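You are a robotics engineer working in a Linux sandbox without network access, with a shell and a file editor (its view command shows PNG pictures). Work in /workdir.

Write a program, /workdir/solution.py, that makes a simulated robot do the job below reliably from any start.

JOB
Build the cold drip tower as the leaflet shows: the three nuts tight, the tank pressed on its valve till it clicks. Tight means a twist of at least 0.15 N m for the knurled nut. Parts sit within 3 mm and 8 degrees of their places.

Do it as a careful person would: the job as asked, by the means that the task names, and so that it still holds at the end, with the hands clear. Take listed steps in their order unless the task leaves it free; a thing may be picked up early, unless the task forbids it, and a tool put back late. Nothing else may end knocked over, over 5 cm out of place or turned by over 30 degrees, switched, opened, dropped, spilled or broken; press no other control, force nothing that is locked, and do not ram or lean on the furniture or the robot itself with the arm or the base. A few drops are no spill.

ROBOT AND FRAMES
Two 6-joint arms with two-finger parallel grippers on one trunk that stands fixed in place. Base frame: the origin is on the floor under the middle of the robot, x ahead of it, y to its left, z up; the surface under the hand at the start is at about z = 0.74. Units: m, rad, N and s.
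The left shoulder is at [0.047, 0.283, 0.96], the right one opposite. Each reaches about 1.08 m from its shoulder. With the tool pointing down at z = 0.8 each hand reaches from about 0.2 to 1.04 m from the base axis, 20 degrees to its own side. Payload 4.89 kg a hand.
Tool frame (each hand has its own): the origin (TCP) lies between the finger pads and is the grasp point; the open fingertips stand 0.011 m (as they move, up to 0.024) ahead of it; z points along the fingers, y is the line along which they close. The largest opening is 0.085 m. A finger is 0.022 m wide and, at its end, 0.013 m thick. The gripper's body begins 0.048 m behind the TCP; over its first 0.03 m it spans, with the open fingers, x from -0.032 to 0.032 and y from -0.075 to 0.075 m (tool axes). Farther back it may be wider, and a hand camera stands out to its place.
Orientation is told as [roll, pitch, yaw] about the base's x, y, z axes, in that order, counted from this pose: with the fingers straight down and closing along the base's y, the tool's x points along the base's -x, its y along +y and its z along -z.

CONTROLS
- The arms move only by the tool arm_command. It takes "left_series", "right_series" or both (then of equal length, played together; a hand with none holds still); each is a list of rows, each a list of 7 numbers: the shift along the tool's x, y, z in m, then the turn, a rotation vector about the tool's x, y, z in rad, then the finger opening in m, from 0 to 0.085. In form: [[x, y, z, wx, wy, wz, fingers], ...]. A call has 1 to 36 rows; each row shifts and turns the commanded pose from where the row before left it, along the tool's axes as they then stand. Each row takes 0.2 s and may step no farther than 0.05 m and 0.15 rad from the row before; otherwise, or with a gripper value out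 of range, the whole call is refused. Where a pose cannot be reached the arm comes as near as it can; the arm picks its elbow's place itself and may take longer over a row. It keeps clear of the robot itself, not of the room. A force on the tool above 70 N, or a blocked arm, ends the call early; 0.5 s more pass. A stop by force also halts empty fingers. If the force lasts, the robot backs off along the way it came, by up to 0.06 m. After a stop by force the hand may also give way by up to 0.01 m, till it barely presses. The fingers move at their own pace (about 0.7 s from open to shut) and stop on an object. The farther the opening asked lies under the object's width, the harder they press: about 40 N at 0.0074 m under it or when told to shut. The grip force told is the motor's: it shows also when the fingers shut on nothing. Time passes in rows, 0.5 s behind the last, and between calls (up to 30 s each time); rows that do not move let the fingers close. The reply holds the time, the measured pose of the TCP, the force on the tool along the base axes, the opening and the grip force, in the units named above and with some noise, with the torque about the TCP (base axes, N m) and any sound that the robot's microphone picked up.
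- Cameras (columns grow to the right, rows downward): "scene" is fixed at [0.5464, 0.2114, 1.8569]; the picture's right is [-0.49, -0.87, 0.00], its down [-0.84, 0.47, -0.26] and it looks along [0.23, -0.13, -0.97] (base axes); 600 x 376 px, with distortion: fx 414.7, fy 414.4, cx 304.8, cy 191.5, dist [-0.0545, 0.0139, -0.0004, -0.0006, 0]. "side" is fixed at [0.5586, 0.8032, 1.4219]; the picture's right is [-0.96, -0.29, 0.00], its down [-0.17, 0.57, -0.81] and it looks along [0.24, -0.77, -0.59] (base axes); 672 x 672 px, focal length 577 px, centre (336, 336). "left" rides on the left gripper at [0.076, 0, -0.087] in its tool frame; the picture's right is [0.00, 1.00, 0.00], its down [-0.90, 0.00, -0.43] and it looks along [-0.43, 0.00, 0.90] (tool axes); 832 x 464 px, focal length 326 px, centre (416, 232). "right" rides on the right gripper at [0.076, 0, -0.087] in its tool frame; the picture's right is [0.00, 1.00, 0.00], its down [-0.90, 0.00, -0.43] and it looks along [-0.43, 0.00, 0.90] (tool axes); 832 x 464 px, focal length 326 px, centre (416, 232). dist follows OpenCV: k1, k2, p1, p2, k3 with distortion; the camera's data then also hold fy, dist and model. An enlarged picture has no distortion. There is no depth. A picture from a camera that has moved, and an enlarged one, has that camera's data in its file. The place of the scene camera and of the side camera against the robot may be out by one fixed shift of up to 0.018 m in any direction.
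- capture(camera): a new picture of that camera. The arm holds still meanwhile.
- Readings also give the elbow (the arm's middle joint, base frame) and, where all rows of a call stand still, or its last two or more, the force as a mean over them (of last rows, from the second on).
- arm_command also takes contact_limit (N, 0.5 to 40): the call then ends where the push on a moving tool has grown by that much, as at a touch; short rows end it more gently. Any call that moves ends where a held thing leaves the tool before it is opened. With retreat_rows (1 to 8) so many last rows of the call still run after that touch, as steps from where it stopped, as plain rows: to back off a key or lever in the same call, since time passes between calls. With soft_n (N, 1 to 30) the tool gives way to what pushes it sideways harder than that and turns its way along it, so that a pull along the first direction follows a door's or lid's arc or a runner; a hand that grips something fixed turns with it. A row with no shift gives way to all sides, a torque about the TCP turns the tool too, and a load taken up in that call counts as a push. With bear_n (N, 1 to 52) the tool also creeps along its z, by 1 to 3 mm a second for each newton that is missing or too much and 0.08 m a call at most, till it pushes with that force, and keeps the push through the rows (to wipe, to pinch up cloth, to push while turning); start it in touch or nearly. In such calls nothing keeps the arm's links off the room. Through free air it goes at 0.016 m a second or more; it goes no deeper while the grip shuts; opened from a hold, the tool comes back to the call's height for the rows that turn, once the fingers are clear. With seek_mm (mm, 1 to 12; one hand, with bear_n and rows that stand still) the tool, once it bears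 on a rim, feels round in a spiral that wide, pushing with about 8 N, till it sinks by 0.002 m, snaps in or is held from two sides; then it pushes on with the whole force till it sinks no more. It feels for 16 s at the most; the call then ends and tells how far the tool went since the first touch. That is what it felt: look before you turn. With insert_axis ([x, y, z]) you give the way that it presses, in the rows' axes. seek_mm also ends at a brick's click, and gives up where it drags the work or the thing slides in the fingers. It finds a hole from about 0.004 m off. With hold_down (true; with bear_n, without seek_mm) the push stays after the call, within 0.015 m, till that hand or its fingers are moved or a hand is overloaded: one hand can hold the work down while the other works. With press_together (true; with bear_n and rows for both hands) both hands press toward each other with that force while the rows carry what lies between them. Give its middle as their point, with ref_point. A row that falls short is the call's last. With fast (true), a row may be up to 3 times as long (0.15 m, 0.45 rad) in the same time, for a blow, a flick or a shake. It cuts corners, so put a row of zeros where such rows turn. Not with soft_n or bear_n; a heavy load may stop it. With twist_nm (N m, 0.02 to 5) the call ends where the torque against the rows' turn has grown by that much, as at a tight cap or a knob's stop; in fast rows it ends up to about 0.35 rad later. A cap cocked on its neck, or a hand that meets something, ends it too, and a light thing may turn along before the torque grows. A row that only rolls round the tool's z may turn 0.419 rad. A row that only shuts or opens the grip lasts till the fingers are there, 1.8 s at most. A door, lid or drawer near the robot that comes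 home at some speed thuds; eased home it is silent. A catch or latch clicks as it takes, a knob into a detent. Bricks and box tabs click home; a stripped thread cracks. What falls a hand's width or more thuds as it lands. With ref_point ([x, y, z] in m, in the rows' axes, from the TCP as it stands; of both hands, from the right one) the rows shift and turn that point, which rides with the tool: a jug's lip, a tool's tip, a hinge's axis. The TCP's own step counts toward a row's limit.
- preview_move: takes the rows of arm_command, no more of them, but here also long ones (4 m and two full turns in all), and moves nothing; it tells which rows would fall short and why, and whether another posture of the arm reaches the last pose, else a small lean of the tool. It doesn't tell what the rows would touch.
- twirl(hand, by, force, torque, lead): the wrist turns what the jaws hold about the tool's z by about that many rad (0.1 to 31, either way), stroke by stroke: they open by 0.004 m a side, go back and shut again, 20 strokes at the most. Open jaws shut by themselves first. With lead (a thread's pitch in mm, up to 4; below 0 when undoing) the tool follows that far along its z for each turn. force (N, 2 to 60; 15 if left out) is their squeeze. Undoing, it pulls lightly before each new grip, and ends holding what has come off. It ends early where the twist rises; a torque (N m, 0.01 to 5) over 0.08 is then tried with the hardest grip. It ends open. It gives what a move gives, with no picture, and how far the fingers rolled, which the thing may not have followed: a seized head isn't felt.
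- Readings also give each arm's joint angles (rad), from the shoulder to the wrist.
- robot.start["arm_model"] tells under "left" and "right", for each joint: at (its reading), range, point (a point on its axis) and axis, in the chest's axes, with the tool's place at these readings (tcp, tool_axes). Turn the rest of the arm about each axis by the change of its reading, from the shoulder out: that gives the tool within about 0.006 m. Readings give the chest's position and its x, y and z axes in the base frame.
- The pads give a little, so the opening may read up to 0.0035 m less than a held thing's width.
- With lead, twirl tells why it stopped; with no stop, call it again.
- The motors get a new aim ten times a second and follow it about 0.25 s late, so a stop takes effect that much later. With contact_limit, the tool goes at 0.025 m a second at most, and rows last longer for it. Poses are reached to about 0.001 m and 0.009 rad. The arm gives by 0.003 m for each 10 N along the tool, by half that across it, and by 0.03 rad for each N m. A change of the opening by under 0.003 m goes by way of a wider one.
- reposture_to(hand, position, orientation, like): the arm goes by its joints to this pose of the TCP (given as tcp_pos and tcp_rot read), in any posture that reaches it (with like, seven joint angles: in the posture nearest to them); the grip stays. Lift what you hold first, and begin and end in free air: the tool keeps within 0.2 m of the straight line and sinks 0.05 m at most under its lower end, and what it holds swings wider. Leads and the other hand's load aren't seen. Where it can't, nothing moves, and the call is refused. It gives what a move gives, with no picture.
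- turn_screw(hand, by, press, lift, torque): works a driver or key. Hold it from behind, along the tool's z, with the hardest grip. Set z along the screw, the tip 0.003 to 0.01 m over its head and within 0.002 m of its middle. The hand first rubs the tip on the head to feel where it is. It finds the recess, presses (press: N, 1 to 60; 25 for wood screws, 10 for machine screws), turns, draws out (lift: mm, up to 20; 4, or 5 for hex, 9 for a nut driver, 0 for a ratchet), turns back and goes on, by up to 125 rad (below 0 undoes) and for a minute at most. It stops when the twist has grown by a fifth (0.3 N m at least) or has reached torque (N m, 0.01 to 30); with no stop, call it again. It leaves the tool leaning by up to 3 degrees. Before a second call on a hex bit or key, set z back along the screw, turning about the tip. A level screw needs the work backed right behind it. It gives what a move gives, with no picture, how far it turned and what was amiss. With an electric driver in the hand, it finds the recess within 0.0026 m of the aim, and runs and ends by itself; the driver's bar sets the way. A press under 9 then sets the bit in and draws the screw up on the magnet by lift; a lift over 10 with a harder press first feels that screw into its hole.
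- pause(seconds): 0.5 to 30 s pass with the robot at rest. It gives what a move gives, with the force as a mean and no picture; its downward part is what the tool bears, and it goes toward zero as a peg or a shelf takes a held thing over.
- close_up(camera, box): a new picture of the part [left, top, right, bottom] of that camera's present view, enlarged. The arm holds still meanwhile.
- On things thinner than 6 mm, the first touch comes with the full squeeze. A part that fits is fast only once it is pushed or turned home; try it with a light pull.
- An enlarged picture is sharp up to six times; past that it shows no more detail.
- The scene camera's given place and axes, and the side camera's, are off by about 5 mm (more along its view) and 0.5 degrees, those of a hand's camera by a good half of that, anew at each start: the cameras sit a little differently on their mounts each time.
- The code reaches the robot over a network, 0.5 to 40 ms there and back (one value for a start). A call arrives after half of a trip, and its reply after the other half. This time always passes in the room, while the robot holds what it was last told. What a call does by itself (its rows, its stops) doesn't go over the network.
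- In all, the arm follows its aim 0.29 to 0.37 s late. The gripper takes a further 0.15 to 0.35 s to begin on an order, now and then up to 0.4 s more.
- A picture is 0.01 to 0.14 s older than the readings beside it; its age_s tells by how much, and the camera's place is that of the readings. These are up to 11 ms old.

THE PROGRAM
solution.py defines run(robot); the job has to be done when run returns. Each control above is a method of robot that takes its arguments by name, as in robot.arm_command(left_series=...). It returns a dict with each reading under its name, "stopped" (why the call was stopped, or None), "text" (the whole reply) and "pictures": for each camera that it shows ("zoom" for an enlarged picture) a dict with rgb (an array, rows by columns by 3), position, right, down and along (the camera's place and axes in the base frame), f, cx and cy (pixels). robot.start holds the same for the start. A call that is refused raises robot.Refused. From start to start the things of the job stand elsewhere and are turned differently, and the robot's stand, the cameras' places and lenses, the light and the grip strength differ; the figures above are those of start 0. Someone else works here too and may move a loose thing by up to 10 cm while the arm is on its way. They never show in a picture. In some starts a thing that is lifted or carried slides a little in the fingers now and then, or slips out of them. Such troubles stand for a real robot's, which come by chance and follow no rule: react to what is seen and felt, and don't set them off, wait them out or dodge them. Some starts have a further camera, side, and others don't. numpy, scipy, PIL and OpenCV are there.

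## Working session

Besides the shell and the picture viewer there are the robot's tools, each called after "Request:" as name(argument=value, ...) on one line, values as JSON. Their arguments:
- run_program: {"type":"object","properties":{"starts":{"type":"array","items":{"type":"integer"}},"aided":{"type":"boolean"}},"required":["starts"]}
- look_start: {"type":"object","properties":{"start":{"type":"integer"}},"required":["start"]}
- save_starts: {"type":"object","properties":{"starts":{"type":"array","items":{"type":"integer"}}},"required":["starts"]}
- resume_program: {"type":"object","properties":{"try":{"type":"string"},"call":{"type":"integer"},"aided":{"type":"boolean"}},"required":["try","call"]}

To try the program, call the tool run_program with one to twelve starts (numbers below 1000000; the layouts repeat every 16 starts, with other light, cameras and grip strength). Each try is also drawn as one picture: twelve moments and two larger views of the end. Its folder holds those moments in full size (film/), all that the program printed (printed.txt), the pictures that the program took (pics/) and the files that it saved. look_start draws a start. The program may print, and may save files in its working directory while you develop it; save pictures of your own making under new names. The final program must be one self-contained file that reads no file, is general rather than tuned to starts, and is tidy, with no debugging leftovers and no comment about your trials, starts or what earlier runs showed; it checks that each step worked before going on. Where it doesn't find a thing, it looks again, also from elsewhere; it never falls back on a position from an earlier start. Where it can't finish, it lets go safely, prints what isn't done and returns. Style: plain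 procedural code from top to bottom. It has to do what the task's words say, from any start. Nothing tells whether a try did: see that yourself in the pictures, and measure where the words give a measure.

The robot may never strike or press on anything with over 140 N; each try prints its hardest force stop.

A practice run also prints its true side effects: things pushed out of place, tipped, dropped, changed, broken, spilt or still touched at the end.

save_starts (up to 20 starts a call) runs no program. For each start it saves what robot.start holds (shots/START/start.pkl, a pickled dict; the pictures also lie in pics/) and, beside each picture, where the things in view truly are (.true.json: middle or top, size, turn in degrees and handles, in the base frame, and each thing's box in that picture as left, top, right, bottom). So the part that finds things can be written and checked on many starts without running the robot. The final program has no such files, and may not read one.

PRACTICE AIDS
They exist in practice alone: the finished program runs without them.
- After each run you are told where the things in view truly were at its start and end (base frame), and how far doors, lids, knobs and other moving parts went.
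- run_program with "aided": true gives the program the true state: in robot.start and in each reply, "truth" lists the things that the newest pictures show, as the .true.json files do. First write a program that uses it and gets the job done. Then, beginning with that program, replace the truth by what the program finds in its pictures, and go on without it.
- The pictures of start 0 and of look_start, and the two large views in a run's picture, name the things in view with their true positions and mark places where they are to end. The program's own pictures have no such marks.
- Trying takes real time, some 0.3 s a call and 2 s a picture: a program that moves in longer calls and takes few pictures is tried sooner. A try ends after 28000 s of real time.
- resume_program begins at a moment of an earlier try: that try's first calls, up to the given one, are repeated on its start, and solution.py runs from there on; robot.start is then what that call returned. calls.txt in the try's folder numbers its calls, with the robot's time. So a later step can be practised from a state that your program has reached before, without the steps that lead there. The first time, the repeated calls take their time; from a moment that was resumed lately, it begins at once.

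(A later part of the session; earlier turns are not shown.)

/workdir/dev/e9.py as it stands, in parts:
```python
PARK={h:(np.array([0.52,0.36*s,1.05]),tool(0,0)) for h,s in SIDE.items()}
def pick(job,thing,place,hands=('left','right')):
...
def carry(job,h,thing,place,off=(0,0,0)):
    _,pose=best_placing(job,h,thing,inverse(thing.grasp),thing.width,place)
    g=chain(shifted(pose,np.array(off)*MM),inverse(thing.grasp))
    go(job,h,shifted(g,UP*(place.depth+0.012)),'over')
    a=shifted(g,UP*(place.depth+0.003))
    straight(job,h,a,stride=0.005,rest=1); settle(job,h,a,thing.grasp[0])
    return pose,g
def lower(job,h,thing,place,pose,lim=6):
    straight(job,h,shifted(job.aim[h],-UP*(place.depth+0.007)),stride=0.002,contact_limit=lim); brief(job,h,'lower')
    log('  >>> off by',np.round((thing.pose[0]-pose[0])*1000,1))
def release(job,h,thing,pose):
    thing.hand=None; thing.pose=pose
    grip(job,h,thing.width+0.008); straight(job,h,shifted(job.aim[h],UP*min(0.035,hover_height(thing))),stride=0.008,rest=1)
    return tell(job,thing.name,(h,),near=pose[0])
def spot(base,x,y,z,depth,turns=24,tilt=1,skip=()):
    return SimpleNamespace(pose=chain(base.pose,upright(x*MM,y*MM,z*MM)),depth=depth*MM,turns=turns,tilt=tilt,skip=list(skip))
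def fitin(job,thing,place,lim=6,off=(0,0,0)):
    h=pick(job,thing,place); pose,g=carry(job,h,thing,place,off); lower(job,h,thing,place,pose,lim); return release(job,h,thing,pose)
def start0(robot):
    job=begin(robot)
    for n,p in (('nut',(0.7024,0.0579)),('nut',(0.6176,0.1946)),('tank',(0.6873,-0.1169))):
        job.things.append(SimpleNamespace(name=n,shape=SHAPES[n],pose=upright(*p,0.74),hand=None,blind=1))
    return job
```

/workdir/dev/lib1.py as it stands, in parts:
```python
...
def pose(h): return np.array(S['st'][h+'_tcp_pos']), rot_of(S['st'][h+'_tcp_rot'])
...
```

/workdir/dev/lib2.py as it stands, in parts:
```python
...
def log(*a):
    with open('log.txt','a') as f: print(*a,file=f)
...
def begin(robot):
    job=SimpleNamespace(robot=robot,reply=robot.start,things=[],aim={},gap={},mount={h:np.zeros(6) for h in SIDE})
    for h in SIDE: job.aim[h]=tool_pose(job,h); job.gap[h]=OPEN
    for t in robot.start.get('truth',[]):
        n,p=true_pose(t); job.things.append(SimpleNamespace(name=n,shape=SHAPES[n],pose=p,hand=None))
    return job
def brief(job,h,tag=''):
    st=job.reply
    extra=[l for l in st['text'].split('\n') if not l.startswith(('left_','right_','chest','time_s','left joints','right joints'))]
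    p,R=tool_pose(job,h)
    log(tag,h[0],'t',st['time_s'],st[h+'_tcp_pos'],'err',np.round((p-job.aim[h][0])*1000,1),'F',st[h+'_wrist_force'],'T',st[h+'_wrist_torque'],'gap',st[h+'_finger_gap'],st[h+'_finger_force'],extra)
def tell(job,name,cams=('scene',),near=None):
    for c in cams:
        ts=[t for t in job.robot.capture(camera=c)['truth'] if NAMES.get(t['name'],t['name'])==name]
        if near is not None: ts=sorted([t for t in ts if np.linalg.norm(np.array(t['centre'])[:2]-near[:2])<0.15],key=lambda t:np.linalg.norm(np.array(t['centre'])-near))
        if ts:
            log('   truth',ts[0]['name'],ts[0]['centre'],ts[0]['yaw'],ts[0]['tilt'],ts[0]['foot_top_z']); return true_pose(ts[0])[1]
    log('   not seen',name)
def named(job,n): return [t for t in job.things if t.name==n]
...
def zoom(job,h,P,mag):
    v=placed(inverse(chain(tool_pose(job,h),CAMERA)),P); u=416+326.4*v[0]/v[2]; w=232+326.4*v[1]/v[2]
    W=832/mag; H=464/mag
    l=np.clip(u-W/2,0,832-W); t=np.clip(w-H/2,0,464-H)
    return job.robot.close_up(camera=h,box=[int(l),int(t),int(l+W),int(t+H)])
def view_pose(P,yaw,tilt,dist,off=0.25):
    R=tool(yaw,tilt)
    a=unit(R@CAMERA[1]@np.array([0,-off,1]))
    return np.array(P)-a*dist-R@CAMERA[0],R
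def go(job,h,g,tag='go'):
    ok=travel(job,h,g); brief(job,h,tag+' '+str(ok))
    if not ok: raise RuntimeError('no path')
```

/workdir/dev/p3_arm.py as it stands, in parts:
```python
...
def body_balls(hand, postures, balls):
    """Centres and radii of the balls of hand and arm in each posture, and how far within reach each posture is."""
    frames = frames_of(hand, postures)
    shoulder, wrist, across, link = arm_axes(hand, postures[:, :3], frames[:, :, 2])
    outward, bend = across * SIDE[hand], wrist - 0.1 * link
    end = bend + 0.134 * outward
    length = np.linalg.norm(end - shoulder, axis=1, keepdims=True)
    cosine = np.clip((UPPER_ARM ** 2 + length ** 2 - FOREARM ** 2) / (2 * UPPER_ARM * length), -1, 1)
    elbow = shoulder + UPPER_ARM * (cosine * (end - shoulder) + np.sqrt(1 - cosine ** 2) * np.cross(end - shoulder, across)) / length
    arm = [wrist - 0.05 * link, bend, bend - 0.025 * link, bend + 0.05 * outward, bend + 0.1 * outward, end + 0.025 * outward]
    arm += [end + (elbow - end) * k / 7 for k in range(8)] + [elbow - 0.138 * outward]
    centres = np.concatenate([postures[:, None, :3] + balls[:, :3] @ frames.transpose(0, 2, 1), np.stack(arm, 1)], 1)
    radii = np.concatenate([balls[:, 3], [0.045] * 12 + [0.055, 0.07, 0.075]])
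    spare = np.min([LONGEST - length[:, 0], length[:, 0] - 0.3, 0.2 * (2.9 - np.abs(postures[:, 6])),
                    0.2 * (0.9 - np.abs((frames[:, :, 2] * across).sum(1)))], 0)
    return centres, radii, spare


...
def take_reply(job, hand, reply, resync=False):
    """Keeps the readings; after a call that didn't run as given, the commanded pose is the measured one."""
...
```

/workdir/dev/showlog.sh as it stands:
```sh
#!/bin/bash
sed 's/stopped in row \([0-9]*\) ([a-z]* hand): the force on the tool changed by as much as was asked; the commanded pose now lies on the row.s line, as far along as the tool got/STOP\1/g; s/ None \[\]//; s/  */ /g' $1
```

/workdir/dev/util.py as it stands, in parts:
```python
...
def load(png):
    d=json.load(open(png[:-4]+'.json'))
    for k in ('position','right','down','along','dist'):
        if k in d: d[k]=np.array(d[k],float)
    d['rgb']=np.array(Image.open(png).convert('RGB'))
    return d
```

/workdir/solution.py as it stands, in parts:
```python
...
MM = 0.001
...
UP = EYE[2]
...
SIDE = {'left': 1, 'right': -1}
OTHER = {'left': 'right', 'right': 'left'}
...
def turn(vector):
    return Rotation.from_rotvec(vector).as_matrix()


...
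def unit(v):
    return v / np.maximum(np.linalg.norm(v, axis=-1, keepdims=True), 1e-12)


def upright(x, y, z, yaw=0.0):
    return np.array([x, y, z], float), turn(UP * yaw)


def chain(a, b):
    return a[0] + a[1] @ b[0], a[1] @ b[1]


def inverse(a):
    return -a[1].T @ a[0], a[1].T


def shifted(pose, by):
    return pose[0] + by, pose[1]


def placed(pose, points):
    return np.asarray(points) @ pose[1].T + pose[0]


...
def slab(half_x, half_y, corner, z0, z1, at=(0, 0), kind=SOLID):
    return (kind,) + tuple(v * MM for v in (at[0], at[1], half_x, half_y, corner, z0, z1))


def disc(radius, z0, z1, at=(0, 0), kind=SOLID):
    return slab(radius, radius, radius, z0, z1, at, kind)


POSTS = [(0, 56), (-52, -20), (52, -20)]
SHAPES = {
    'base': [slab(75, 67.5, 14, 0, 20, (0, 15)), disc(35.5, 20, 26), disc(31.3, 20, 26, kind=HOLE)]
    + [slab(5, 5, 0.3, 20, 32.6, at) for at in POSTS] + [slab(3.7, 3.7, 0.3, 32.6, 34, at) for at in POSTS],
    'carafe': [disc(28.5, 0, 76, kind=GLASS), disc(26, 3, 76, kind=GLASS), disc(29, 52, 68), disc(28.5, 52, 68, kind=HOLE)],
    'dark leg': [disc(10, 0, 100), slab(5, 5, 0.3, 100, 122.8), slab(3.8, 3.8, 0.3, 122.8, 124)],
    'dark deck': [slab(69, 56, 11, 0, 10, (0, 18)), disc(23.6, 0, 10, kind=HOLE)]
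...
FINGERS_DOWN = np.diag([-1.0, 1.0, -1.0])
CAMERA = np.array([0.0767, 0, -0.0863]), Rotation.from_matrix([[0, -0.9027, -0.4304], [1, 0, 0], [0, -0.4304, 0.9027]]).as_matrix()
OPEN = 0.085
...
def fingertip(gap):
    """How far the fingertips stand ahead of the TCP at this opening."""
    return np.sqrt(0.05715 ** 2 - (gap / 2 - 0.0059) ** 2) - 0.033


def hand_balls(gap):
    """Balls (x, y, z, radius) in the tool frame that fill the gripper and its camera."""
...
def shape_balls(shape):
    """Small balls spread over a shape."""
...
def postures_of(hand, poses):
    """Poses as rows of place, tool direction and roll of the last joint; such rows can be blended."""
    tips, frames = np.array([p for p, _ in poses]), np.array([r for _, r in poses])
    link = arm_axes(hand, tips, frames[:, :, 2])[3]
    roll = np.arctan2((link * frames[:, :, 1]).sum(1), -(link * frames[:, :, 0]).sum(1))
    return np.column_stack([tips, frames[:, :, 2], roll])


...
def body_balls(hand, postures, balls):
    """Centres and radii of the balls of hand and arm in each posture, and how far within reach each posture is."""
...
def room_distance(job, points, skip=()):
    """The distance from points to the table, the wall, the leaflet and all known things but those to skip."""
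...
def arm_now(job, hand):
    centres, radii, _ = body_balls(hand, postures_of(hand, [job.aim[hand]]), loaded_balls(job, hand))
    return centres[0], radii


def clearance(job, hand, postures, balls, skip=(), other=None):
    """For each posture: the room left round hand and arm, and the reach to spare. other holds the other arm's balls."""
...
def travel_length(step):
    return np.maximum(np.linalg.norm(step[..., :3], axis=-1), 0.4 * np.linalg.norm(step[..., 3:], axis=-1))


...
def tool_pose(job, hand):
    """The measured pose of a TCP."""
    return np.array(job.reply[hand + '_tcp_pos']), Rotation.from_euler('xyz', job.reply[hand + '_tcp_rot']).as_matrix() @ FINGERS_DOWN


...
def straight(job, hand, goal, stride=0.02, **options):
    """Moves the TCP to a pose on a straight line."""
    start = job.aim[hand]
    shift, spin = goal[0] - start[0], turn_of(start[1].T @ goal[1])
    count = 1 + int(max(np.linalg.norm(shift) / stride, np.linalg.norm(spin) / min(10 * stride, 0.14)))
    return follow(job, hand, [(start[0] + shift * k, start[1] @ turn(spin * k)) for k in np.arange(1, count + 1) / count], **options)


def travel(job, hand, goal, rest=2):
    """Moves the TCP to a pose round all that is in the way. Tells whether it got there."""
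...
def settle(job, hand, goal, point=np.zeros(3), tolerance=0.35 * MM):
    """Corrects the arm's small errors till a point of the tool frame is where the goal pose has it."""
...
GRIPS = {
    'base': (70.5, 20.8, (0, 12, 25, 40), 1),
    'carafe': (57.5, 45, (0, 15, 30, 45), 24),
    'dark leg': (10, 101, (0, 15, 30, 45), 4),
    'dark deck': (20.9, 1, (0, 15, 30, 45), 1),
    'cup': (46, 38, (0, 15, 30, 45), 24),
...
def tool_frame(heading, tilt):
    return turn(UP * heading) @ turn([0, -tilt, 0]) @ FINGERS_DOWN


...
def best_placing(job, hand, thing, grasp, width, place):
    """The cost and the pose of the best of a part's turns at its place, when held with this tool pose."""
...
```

```bash
cd /workdir; python3 - <<'E'
s=open('dev/p3_arm.py').read()
s=s.replace("[0.045] * 12 + [0.055, 0.07, 0.075]","[0.045, 0.047, 0.053, 0.056, 0.06, 0.06] + [0.07] * 9")
open('dev/p3_arm.py','w').write(s)
E
tail -3 runs/014_start0/calls.txt
cat > dev/e12.py <<'E'
def run(robot):
    job=begin(robot); job.things=[]
    for n,p in pickle.load(open('/workdir/runs/014_start0/things.pkl','rb')):
        job.things.append(SimpleNamespace(name=n,shape=SHAPES[n],pose=p,hand=None,blind=n=='tank' or (n=='nut' and p[0][0]<0.8)))
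    named(job,'cup')[0].pose=upright(1.045,-0.066,0.74)
    base=named(job,'base')[0]
    nut=named(job,'nut')[0]
    pl=spot(base,*POSTS[1],225,12,tilt=0)
    h=pick(job,nut,pl); pose,g=carry(job,h,nut,pl)
    o=OTHER[h]; go(job,o,view_pose(pose[0],1.2*SIDE[h],1.0,0.3))
    zoom(job,o,pose[0]+UP*0.01,6); zoom(job,h,pose[0]+UP*0.01,3)
    lower(job,h,nut,pl,pose,lim=3); zoom(job,o,pose[0]+UP*0.01,6)
    nut.hand=None
    for k in range(6):
        r=robot.twirl(hand=h,by=12.57 if k<2 else 25,lead=1.25,torque=0.2); take_reply(job,h,r,True); brief(job,h,'twirl'); log(r['stopped'],r[h+'_joint angles'])
        zoom(job,o,pose[0]+UP*0.01,6); tell(job,'nut',(o,)); tell(job,'base',(o,))
        if 'twist' in r['text'] or r['stopped']: break
E
(cat dev/p[0-5]_*.py; echo import pickle; cat dev/lib2.py dev/e9.py dev/e12.py) > solution.py
```

```text
265 458.2 s arm_command
266 459.9 s arm_command
267 459.9 s capture
```

Request:
resume_program(try="014_start0", call=267, aided=true)

```text
start 0: the program ran to its end; ended at 521 s after 29 calls; force stops 0; side effects: none; picture: runs/017_start0/film.png
truly, at the start (base frame, m): tower base middle [0.834, 0.031, 0.757], turned -79.0 degrees; dark leg middle [0.91, -0.179, 0.807], turned -88.0 degrees; pale leg middle [0.848, -0.181, 0.798], turned -88.0 degrees; dark leg middle [0.914, -0.258, 0.807], turned -88.0 degrees; pale leg middle [0.852, -0.261, 0.798], turned -88.0 degrees; dark leg middle [0.917, -0.338, 0.807], turned -88.0 degrees; pale leg middle [0.855, -0.341, 0.798], turned -88.0 degrees; dark deck middle [0.875, 0.33, 0.766], turned -90.0 degrees; pale deck middle [0.725, 0.33, 0.766], turned -90.0 degrees; coffee carafe middle [0.726, -0.363, 0.783], turned -49.0 degrees; filter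 cup middle [1.045, -0.066, 0.773], turned -162.0 degrees; filter sieve middle [0.695, -0.001, 0.767], turned -128.0 degrees; shower plate middle [0.64, 0.092, 0.751], turned 161.0 degrees; drip valve middle [0.93, -0.461, 0.761], turned -33.0 degrees; tank lid middle [0.675, -0.27, 0.756], turned 45.0 degrees; knurled nut middle [0.827, 0.209, 0.753], turned 39.0 degrees
truly, at the end (base frame, m): tower base middle [0.787, 0.075, 0.757], turned -90.0 degrees; dark leg middle [0.823, 0.079, 0.823], turned -90.0 degrees; pale leg middle [0.844, -0.147, 0.798], turned -79.0 degrees; dark leg middle [0.822, 0.124, 0.77], turned -91.0 degrees; pale leg middle [0.852, -0.261, 0.798], turned -88.0 degrees; dark leg middle [0.747, 0.027, 0.823], turned -90.0 degrees; pale leg middle [0.855, -0.341, 0.798], turned -88.0 degrees; dark deck middle [0.782, 0.082, 0.862], turned -91.0 degrees; pale deck middle [0.725, 0.33, 0.766], turned -90.0 degrees; coffee carafe middle [0.772, 0.075, 0.798], turned -15.0 degrees; filter cup middle [0.753, 0.092, 0.884], turned -143.0 degrees; filter sieve middle [0.807, 0.085, 0.882], turned -159.0 degrees; shower plate middle [0.64, 0.092, 0.751], turned 161.0 degrees; drip valve middle [0.93, -0.461, 0.761], turned -33.0 degrees; tank lid middle [0.675, -0.269, 0.756], turned 45.0 degrees; knurled nut middle [0.784, 0.252, 0.756], turned 88.0 degrees
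```

```bash
cd /workdir; ls runs | tail -2; dev/showlog.sh runs/017*/log.txt | sed "s/'hardest press of base, trunk or arm so far: 82 N', 'stops so far: 2'//" | cut -c1-500
```

```text
016_start3
017_start0
===== nut left tilt 0 w 0.024
park True r t 453.9 [0.5196, -0.3616, 1.0519] err [-0.4 -1.6 1.9] F [-0.5, -0.2, 0.8] T [0.05, 0.01, 0.0] gap 0.085 0.1 ['hardest press of base, trunk or arm so far: 80 N', 'stops so far: 1']
hover True l t 461.4 [0.8263, 0.2116, 0.8186] err [-0.7 2.6 -1.2] F [0.5, -0.6, 1.4] T [0.02, -0.03, 0.02] gap 0.0423 0.0 ['hardest press of base, trunk or arm so far: 80 N', 'stops so far: 1']
 truth knurled nut [0.827, 0.209, 0.753] 39.0 0 [0.745, 0.761]
 at [-0.3 -0.6 0.4]
grip l t 471.4 [0.8267, 0.2084, 0.7753] err [-1.6 -0.3 1.4] F [0.4, -0.4, 0.1] T [0.01, 0.01, -0.02] gap 0.0239 38.8 ['hardest press of base, trunk or arm so far: 80 N', 'stops so far: 1']
over True l t 486.5 [0.7499, 0.1266, 1.0201] err [-2.7 -0.1 0.8] F [0.0, -0.9, -1.1] T [0.01, -0.01, 0.04] gap 0.0236 37.9 ['hardest press of base, trunk or arm so far: 80 N', 'stops so far: 1']
go True r t 497.6 [0.6922, -0.0272, 1.0917] err [0.2 0.1 0.1] F [-0.5, -0.3, -0.9] T [-0.01, 0.0, 0.01] gap 0.085 0.1 ['hardest press of base, trunk or arm so far: 80 N', 'stops so far: 1']
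lower l t 500.4 [0.752, 0.1272, 0.992] err [-2.3 -0. 1.5] F [-0.4, -0.1, -0.5] T [0.03, -0.01, 0.01] gap 0.0236 37.4 ['hardest press of base, trunk or arm so far: 80 N', 'stops so far: 1']
 >>> off by [-0.5 0.4 -3.3]
twirl l t 520.6 [0.7517, 0.1268, 0.9887] err [0. 0. 0.] F [0.8, 0.1, 0.0] T [-0.01, 0.0, 0.01] gap 0.0002 31.9 ['heard: thud', 'hardest press of base, trunk or arm so far: 80 N', 'stops so far: 1', 'fingers rolled: 2.618', 'strokes: 2', 'stopped: the grip shut on nothing']
the grip shut on nothing [0.223, 0.642, 0.0, 1.107, 1.745, 1.578, 0.478]
 truth knurled nut [0.784, 0.252, 0.756] 88.0 32 [0.741, 0.771]
 truth tower base [0.787, 0.075, 0.757] -90.0 0 [0.74, 0.774]
```

```bash
cd /workdir; cat > dev/p4_look.py <<'E'
# ---------------------------------------------------------------- taking pictures

WIDTH, HEIGHT, FOCAL = 832, 464, 326.4


def hand_shape(gap):
    """The gripper as prisms in the tool frame, to tell what it hides."""
    y, z = gap / 2 / MM, fingertip(gap) / MM
    shape = [slab(19, 40, 1, -90, -47), disc(39, -290, -90)]
    for side in (1, -1):
        shape += [slab(12, 7.5, 1, z - 38, z + 1, (0, side * (y + 6.3))), slab(19, 17, 1, z - 62, z - 38, (0, side * (y + 14))),
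                  slab(19, y / 2 + 3, 1, -70, z - 52, (0, side * (y / 2 + 10))), slab(15, 9, 1, -90, -31, (0, side * 68))]
    return shape


def picture_of(job, hand, data):
    frame = Rotation.from_matrix(np.column_stack([data['right'], data['down'], data['along']])).as_matrix()
    hands = [(hand_shape(job.reply[name + '_finger_gap']), tool_pose(job, name)) for name in SIDE]
    return {'pose': (np.array(data['position']), frame), 'f': data['f'], 'cx': data['cx'], 'cy': data['cy'], 'hand': hand,
            'mount': job.mount[hand].copy(), 'hands': hands, 'image': cv2.GaussianBlur(data['rgb'].astype(np.float32), (0, 0), 0.7)}


def capture(job, hand):
    return picture_of(job, hand, job.robot.capture(camera=hand)['pictures'][hand])


def look(job, hand, points, border=0.008):
    """An enlarged picture from a hand's camera that takes in these points and a border round them."""
    local = placed(inverse(chain(tool_pose(job, hand), CAMERA)), points)
    size = np.array([WIDTH, HEIGHT])
    pixels = np.clip(local[:, :2] / np.maximum(local[:, 2:], 0.02) * FOCAL + size / 2, 0, size)
    box = size * np.clip(((np.ptp(pixels, axis=0) + 2 * border * FOCAL / max(local[:, 2].mean(), 0.05)) / size).max(), 1 / 6, 1)
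    corner = np.clip((pixels.min(0) + pixels.max(0) - box) / 2, 0, size - box)
    reply = job.robot.close_up(camera=hand, box=[int(v) for v in (*corner, *(corner + box))])
    return picture_of(job, hand, reply['pictures']['zoom'])


def points_of(thing, pose=None):
    return placed(pose or thing.pose, shape_balls(thing.shape)[:, :3])


def viewpoints(point, elevations, distances):
    """Tool poses whose camera sees the point from all round."""
    poses = []
    for heading in np.radians(np.arange(-150, 151, 12)):
        for elevation in np.radians(elevations):
            sight = np.array([np.cos(heading) * np.cos(elevation), np.sin(heading) * np.cos(elevation), -np.sin(elevation)])
            for aside in (0.3, 0.6):
                frame = tool_frame(heading, np.pi / 2 - elevation - aside)
                poses += [(point - sight * distance - frame @ CAMERA[0], frame) for distance in distances]
    return poses


def watch(job, hand, point, elevations, distances, wish, skip=(), other=None):
    """Brings a hand's camera to where it sees the point freely. wish rates the directions from which it may look."""
    other = other or arm_now(job, OTHER[hand])
    poses = [job.aim[hand]] + viewpoints(point, elevations, distances)
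    postures = postures_of(hand, poses)
    room, spare = clearance(job, hand, postures, hand_balls(OPEN), other=other)
    cameras = [chain(pose, CAMERA) for pose in poses]
    back = np.array([camera[0] for camera in cameras]) - point
    ray = point + unit(back)[:, None] * np.linspace(0.025, 0.25, 16)[:, None]
    free = np.minimum(room_distance(job, ray, skip).min(1),
                      (cdist(ray.reshape(-1, 3), other[0]) - other[1]).min(1).reshape(len(ray), -1).min(1))
    cost = 2 * np.clip(1 - free / 0.012, 0, 2) - wish(unit(back)) + np.linalg.norm(back, axis=1) + 0.3 * np.clip(1 - room / 0.05, 0, 1)
    cost += 0.5 * travel_length(postures - postures[0]) + 0.25 * (np.arange(len(poses)) > 0)
    cost[(room < 0.022) | (spare < 0.005)] = np.inf
    local = placed(inverse(cameras[0]), point)
    elevation = np.degrees(np.arcsin(unit(back[0])[2]))
    if (np.abs(local[:2]) > np.array([0.4, 0.38]) * local[2]).any() or not min(elevations) - 6 < elevation < max(elevations) + 8 \
            or not 0.8 * min(distances) < local[2] < 1.15 * max(distances):
        cost[0] = np.inf
    job.gap[hand] = OPEN
    for k in np.argsort(cost)[:3]:
        if np.isfinite(cost[k]) and (k == 0 or travel(job, hand, poses[k])):
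            return True
    return False


E
cat > dev/e13.py <<'E'
import os
N=[0]
def save(job,pics,thing,target,tag,truth=None):
    N[0]+=1
    pickle.dump(dict(tag=tag,pics=[dict(p,image=p['image'].round().astype(np.uint8)) for p in pics],name=thing.name,index=[t is thing for t in job.things].index(True),things=[(t.name,t.pose,t.hand) for t in job.things],target=target,tools={h:tool_pose(job,h) for h in SIDE}),open('rec%02d.pkl'%N[0],'wb'))
def full(job,thing,place,lim=6,off=(0,0,0),seek=6,keep=False):
    h=pick(job,thing,place); o=OTHER[h]
    _,pose=best_placing(job,h,thing,inverse(thing.grasp),thing.width,place)
    g=chain(shifted(pose,np.array(off)*MM),inverse(thing.grasp))
    joint=pose[0]+UP*(place.depth+0.005)
    c,r,_=body_balls(h,postures_of(h,[shifted(g,UP*z) for z in (0,place.depth+0.03)]),hand_balls(thing.width+0.008))
    own=unit((chain(g,CAMERA)[0]-joint)*[1,1,0])
    ok=watch(job,o,joint,(12,22),(0.28,0.34),lambda d:np.linalg.norm(np.cross(d,own),axis=1),other=(c.reshape(-1,3),np.tile(r,2))); brief(job,o,'watch %s'%ok)
    go(job,h,shifted(g,UP*(place.depth+0.01)),'over')
    pts=np.vstack([points_of(thing),pose[0]+UP*max(0,place.depth-0.03)])
    save(job,[look(job,k,pts,0.015) for k in (h,o)],thing,pose,'over'); tell(job,thing.name,(o,),near=pose[0])
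    a=shifted(g,UP*(place.depth+0.003))
    straight(job,h,a,stride=0.005,rest=1); settle(job,h,a,thing.grasp[0])
    log('  start off',np.round((thing.pose[0]-pose[0])*1000,1))
    lower(job,h,thing,place,pose,lim)
    if thing.pose[0][2]-pose[0][2]>0.002 and seek:
        r=job.robot.arm_command(**{h+'_series':[[0,0,0,0,0,0,job.gap[h]]]*3},bear_n=seek,seek_mm=4,insert_axis=[float(v) for v in job.aim[h][1].T@-UP]); take_reply(job,h,r,True); brief(job,h,'seek')
        log('  >>> off by',np.round((thing.pose[0]-pose[0])*1000,1))
    if keep: return h,pose
    p=release(job,h,thing,pose); pts=points_of(thing)
    save(job,[look(job,k,pts,0.012) for k in (h,o)],thing,pose,'done')
    if p is not None and GRIPS[thing.name][3]<24: thing.pose=p
def run(robot):
    v=int(os.getcwd().split('start')[-1])//16
    job=start0(robot)
    base=named(job,'base')[0]
    e=[0,1.2,2,3][v%4]
    offs=[(e,0,0),(0,e,0),(-0.7*e,-0.7*e,0)]
    base.pose=fitin(job,base,SimpleNamespace(pose=upright(0.772,0.075,0.74,-np.pi/2),depth=0.0,turns=1,tilt=1,skip=[]),lim=12)
    if v<4:
        for leg,at,f in zip(sorted(named(job,'pale leg'),key=lambda t:-t.pose[0][1]),POSTS,offs): full(job,leg,spot(base,*at,20,14,4),lim=8,off=f)
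        full(job,named(job,'pale deck')[0],spot(base,0,0,105,22,1),lim=3,off=offs[1],seek=4)
        for nut,at,f in zip(named(job,'nut')[:2],POSTS[1:],offs):
            pl=spot(base,*at,115,12,tilt=0); h,pose=full(job,nut,pl,lim=3,off=np.array(f)*0.7,seek=0,keep=True); nut.hand=None; o=OTHER[h]
            for k in range(4):
                r=robot.twirl(hand=h,by=6.28 if k<1 else 30,lead=1.25,torque=0.2); take_reply(job,h,r,True); brief(job,h,'twirl'); log(r['stopped'],r[h+'_joint angles'])
                zoom(job,o,pose[0]+UP*0.01,6); tell(job,'nut',(o,),near=pose[0]); tell(job,'base',(o,))
                if r['stopped']: break
            job.gap[h]=0.034; release(job,h,nut,pose); save(job,[look(job,k,points_of(nut),0.012) for k in (h,o)],nut,pose,'done')
        full(job,named(job,'valve')[0],spot(base,0,0,97,18),lim=4,off=offs[0])
        tank=named(job,'tank')[0]; pl=spot(base,0,0,129,10)
        h,pose=full(job,tank,pl,lim=4,off=offs[1],keep=True,seek=0)
        for lim in (10,20,30):
            straight(job,h,shifted(job.aim[h],-UP*0.015),stride=0.001,contact_limit=lim); brief(job,h,'press'); log('  >>> off by',np.round((tank.pose[0]-pose[0])*1000,1))
            if 'heard' in job.reply['text']: break
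        release(job,h,tank,pose); save(job,[look(job,k,points_of(tank),0.012) for k in SIDE],tank,pose,'done')
        full(job,named(job,'lid')[0],spot(base,0,0,200,5),lim=4,off=offs[2])
    else:
        full(job,named(job,'carafe')[0],spot(base,0,0,20,6.5),off=offs[0])
        for leg,at,f in zip(sorted(named(job,'dark leg'),key=lambda t:-t.pose[0][1]),POSTS,offs): full(job,leg,spot(base,*at,20,14,4),lim=8,off=f)
        full(job,named(job,'dark deck')[0],spot(base,0,0,120,24,1),lim=4,off=offs[0])
        cup=named(job,'cup')[0]
        full(job,cup,spot(base,0,0,106,24),off=offs[1])
        sieve=named(job,'sieve')[0]; pl=spot(base,0,0,112,60,tilt=0,skip=[cup])
        h,pose=full(job,sieve,pl,lim=3,off=np.array(offs[2])*0.6,seek=0,keep=True)
        sieve.width=0.008; release(job,h,sieve,pose); save(job,[look(job,k,points_of(sieve),0.012) for k in SIDE],sieve,pose,'done')
        full(job,named(job,'plate')[0],spot(base,0,0,167,5),lim=4,off=offs[0])
    for h in SIDE: go(job,h,PARK[h],'park')
    print('cpu',time.process_time())
E
(cat dev/p[0-5]_*.py; echo import pickle; cat dev/lib2.py dev/e9.py dev/e13.py) > solution.py; python3 -c "exec(open('solution.py').read())"; 
cat > dev/t6.py <<'E'
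exec(open('/workdir/solution.py').read())
import json,glob
st=pickle.load(open('/workdir/shots/0/start.pkl','rb'))
class Fake:
    Refused=ValueError
    def __init__(s): s.start=dict(st,truth=json.load(open('/workdir/shots/0/pics/000_side.true.json'))['things']); s.now=dict(s.start); s.t=0
    def arm_command(s,left_series=None,right_series=None,**k):
        for h,rows in (('left',left_series),('right',right_series)):
            if rows is None: continue
            assert 1<=len(rows)<=36
            p=np.array(s.now[h+'_tcp_pos']); R=Rotation.from_euler('xyz',s.now[h+'_tcp_rot']).as_matrix()@FINGERS_DOWN
            for r in rows:
                assert np.linalg.norm(r[:3])<=0.05 and np.linalg.norm(r[3:6])<=0.15,r
                p=p+R@r[:3]; R=R@turn(r[3:6])
            s.now=dict(s.now,text='',stopped=None); s.now[h+'_tcp_pos']=np.round(p,5).tolist(); s.now[h+'_tcp_rot']=Rotation.from_matrix(R@FINGERS_DOWN).as_euler('xyz').tolist(); s.now[h+'_finger_gap']=rows[-1][6]
            s.now['time_s']+=0.2*len(rows)+0.5
        return s.now
    def capture(s,camera): return dict(s.now,truth=[],pictures=st['pictures'])
    def close_up(s,camera,box): return dict(s.now,truth=[],pictures={'zoom':st['pictures'][camera]})
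    def twirl(s,**k): return s.now
for v in (0,64):
    os.makedirs('/tmp/f_start%d'%v,exist_ok=True); os.chdir('/tmp/f_start%d'%v); open('log.txt','w')
    _t=tell
    def tell(job,name,cams=(),near=None): return upright(0.772,0.075,0.74,-np.pi/2) if name=='base' and near is not None and abs(near[0]-0.772)<0.001 else None
    run(Fake())
E
python3 dev/t6.py; grep -h -E '====|watch' /tmp/f_start*/log.txt | cut -c1-80
```

```text
===== base left tilt 0 w 0.07050000000000001
===== pale leg right tilt 15 w 0.02
watch True l t 32.8 [0.70308, 0.14713, 0.88881] err [0. 0. 0.] F [0.3, -0.7, 1.1
===== pale leg right tilt 15 w 0.02Traceback (most recent call last):
  File "/workdir/dev/t6.py", line 25, in <module>
    run(Fake())
    ~~~^^^^^^^^
  File "<string>", line 843, in run
  File "<string>", line 814, in full
  File "<string>", line 771, in pick
  File "<string>", line 762, in go
RuntimeError: no path
```

```bash
cd /workdir; ls dev; wc -l dev/*.py; cat dev/p0_head.py dev/p1_shapes.py
```

```text
cal.pkl
cal.py
e1.py
e10.py
e11.py
e12.py
e13.py
e2.py
e3.py
e4.py
e5.py
e6.py
e7.py
e8.py
e9.py
lib0.py
lib1.py
lib2.py
meas.py
meas2.py
mont.py
p0_head.py
p1_shapes.py
p2_fit.py
p3_arm.py
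p4_look.py
p5_grasp.py
showlog.sh
t1.py
t2.py
t3.py
t4.py
t5.py
t6.py
tools.py
util.py
   73 dev/cal.py
   21 dev/e1.py
   18 dev/e10.py
   21 dev/e11.py
   17 dev/e12.py
   64 dev/e13.py
   27 dev/e2.py
   20 dev/e3.py
   17 dev/e4.py
   31 dev/e5.py
    6 dev/e6.py
   29 dev/e7.py
   25 dev/e8.py
   45 dev/e9.py
   39 dev/lib0.py
  133 dev/lib1.py
   45 dev/lib2.py
   28 dev/meas.py
   19 dev/meas2.py
   12 dev/mont.py
   63 dev/p0_head.py
  103 dev/p1_shapes.py
  132 dev/p2_fit.py
  237 dev/p3_arm.py
   79 dev/p4_look.py
  102 dev/p5_grasp.py
   15 dev/t1.py
   16 dev/t2.py
   11 dev/t3.py
   13 dev/t4.py
    8 dev/t5.py
   25 dev/t6.py
   80 dev/tools.py
    8 dev/util.py
 1582 total
"""Builds the cold drip tower in the order of its leaflet, with both arms and both hand cameras."""
from types import SimpleNamespace

import cv2
import numpy as np
from scipy import ndimage
from scipy.spatial.distance import cdist
from scipy.spatial.transform import Rotation

MM = 0.001
EYE = np.eye(3)
UP = EYE[2]
TABLE = 0.74
SIDE = {'left': 1, 'right': -1}
OTHER = {'left': 'right', 'right': 'left'}


# ---------------------------------------------------------------- poses: (position, rotation matrix)

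def turn(vector):
    return Rotation.from_rotvec(vector).as_matrix()


def turn_of(matrix):
    return Rotation.from_matrix(matrix).as_rotvec()


def unit(v):
    return v / np.maximum(np.linalg.norm(v, axis=-1, keepdims=True), 1e-12)


def upright(x, y, z, yaw=0.0):
    return np.array([x, y, z], float), turn(UP * yaw)


def chain(a, b):
    return a[0] + a[1] @ b[0], a[1] @ b[1]


def inverse(a):
    return -a[1].T @ a[0], a[1].T


def shifted(pose, by):
    return pose[0] + by, pose[1]


def placed(pose, points):
    return np.asarray(points) @ pose[1].T + pose[0]


def yaw_of(pose):
    return np.arctan2(pose[1][1, 0], pose[1][0, 0])


def lean_of(pose):
    return np.arccos(np.clip(pose[1][2, 2], -1, 1))


def wrap(angle, period=2 * np.pi):
    return (angle + period / 2) % period - period / 2


# ---------------------------------------------------------------- the parts, as stacks of prisms (sizes in mm)

SOLID, GLASS, HOLE = 0, 1, 2


def slab(half_x, half_y, corner, z0, z1, at=(0, 0), kind=SOLID):
    return (kind,) + tuple(v * MM for v in (at[0], at[1], half_x, half_y, corner, z0, z1))


def disc(radius, z0, z1, at=(0, 0), kind=SOLID):
    return slab(radius, radius, radius, z0, z1, at, kind)


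POSTS = [(0, 56), (-52, -20), (52, -20)]
SHAPES = {
    'base': [slab(75, 67.5, 14, 0, 20, (0, 15)), disc(35.5, 20, 26), disc(31.3, 20, 26, kind=HOLE)]
    + [slab(5, 5, 0.3, 20, 32.6, at) for at in POSTS] + [slab(3.7, 3.7, 0.3, 32.6, 34, at) for at in POSTS],
    'carafe': [disc(28.5, 0, 76, kind=GLASS), disc(26, 3, 76, kind=GLASS), disc(29, 52, 68), disc(28.5, 52, 68, kind=HOLE)],
    'dark leg': [disc(10, 0, 100), slab(5, 5, 0.3, 100, 122.8), slab(3.8, 3.8, 0.3, 122.8, 124)],
    'dark deck': [slab(69, 56, 11, 0, 10, (0, 18)), disc(23.6, 0, 10, kind=HOLE)]
    + [slab(5.6, 5.6, 0.2, 0, 10, at, HOLE) for at in POSTS],
    'cup': [disc(23, 0, 66, kind=GLASS), disc(20.5, 3, 66, kind=GLASS), disc(28, 24, 29), disc(23, 24, 29, kind=HOLE)],
    'sieve': [disc(18.8, 0, 3), disc(2, 3, 41), disc(6, 41, 53)],
    'plate': [disc(19, 0, 5), disc(24.3, 5, 8.5), disc(7, 8.5, 22)],
    'pale leg': [disc(10, 0, 85), disc(2.9, 85, 106.5)],
    'pale deck': [slab(69, 56, 11, 0, 10, (0, 18)), disc(8.2, 0, 10, kind=HOLE)]
    + [disc(3.6, 0, 10, at, HOLE) for at in POSTS],
    'nut': [disc(8.5, 0, 5.5), disc(12, 5.5, 15.7), disc(3.3, 0, 15.7, kind=HOLE)],
    'valve': [disc(3, 0, 4), disc(7.7, 4, 18), disc(16, 18, 31.7), disc(6.9, 31.7, 41)],
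    'tank': [disc(18, 0, 10), disc(29, 10, 76, kind=GLASS), disc(26.5, 13, 76, kind=GLASS)],
    'lid': [disc(24, 0, 5), disc(29.5, 5, 8.6), disc(7, 8.6, 22)],
}


def prism_distance(prism, points):
    """Signed distance from points to one prism, in the frame of its part."""
    _, x, y, half_x, half_y, corner, z0, z1 = prism
    dx = np.abs(points[..., 0] - x) - (half_x - corner)
    dy = np.abs(points[..., 1] - y) - (half_y - corner)
    side = np.hypot(np.maximum(dx, 0), np.maximum(dy, 0)) + np.minimum(np.maximum(dx, dy), 0) - corner
    end = np.maximum(z0 - points[..., 2], points[..., 2] - z1)
    return np.hypot(np.maximum(side, 0), np.maximum(end, 0)) + np.minimum(np.maximum(side, end), 0)


def perimeter(prism):
    _, x, y, half_x, half_y, corner, _, _ = prism
    angle = (np.arange(97) + 0.5) * np.pi / 48
    way = np.stack([np.cos(angle), np.sin(angle)], 1)
    return np.sign(way) * [half_x - corner, half_y - corner] + corner * way + [x, y]


def outline(prism):
    """Evenly spaced points round a prism, and the tangents there."""
    line = perimeter(prism)
    along = np.concatenate([[0], np.cumsum(np.linalg.norm(np.diff(line, axis=0), axis=1))])
    count = int(along[-1] / np.clip(along[-1] / 60, 1.5 * MM, 4 * MM))
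    at = (np.arange(count) + 0.5) * along[-1] / count
    ahead, behind = (np.stack([np.interp(at + step, along, line[:, k]) for k in (0, 1)], 1) for step in (0.3 * MM, -0.3 * MM))
    return (ahead + behind) / 2, unit(ahead - behind)


def model_edges(shape, eye):
    """Points and tangents on the rims of a shape and on its side outlines as seen from the eye."""
    points, tangents = [], []
    for prism in shape:
        kind, x, y, _, _, _, z0, z1 = prism
        rim, way = outline(prism)
        for z in (z0, z1):
            points.append(np.column_stack([rim, np.full(len(rim), z)]))
            tangents.append(np.column_stack([way, np.zeros(len(rim))]))
        if kind != HOLE and z1 - z0 > 3 * MM and prism_distance(prism, np.array([eye[0], eye[1], z0 + MM])) > 5 * MM:
            line = perimeter(prism)
            bearing = wrap(np.arctan2(line[:, 1] - eye[1], line[:, 0] - eye[0]) - np.arctan2(y - eye[1], x - eye[0]))
            heights = np.arange(z0 + MM, z1 - 0.5 * MM, np.clip((z1 - z0) / 12, MM, 3 * MM))
            for corner in line[[bearing.argmin(), bearing.argmax()]]:
                points.append(np.column_stack([np.tile(corner, (len(heights), 1)), heights]))
                tangents.append(np.tile(UP, (len(heights), 1)))
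    return np.vstack(points), np.vstack(tangents)


RAY_STEPS = (np.concatenate([np.arange(0.8, 12, 1.0), np.arange(12, 40, 2.0), np.arange(40, 330, 5.0)]) * MM).astype(np.float32)


def hidden(points, eye, shape, pose):
    """Which of the points the shape hides from the eye."""
    points, eye = placed(inverse(pose), points), placed(inverse(pose), eye)
    rays = unit(eye - points)
    size = max(np.hypot(np.hypot(p[1], p[2]) + np.hypot(p[3], p[4]), max(abs(p[6]), abs(p[7]))) for p in shape)
    near = np.linalg.norm(np.cross(points, rays), axis=1) < size
    result = np.zeros(len(points), bool)
    if near.any():
        steps = RAY_STEPS[RAY_STEPS < min(np.linalg.norm(eye - points[0]) - 15 * MM, np.linalg.norm(points, axis=1).max() + size)]
        samples = points[near, None].astype(np.float32) + rays[near, None].astype(np.float32) * steps[:, None]
        inside = np.zeros(samples.shape[:2], bool)
        for prism in shape:
            if prism[0] == SOLID:
                inside |= prism_distance(prism, samples) < -0.1 * MM
            elif prism[0] == HOLE:
                inside &= prism_distance(prism, samples) > 0.1 * MM
        result[near] = inside.any(1)
    return result
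```

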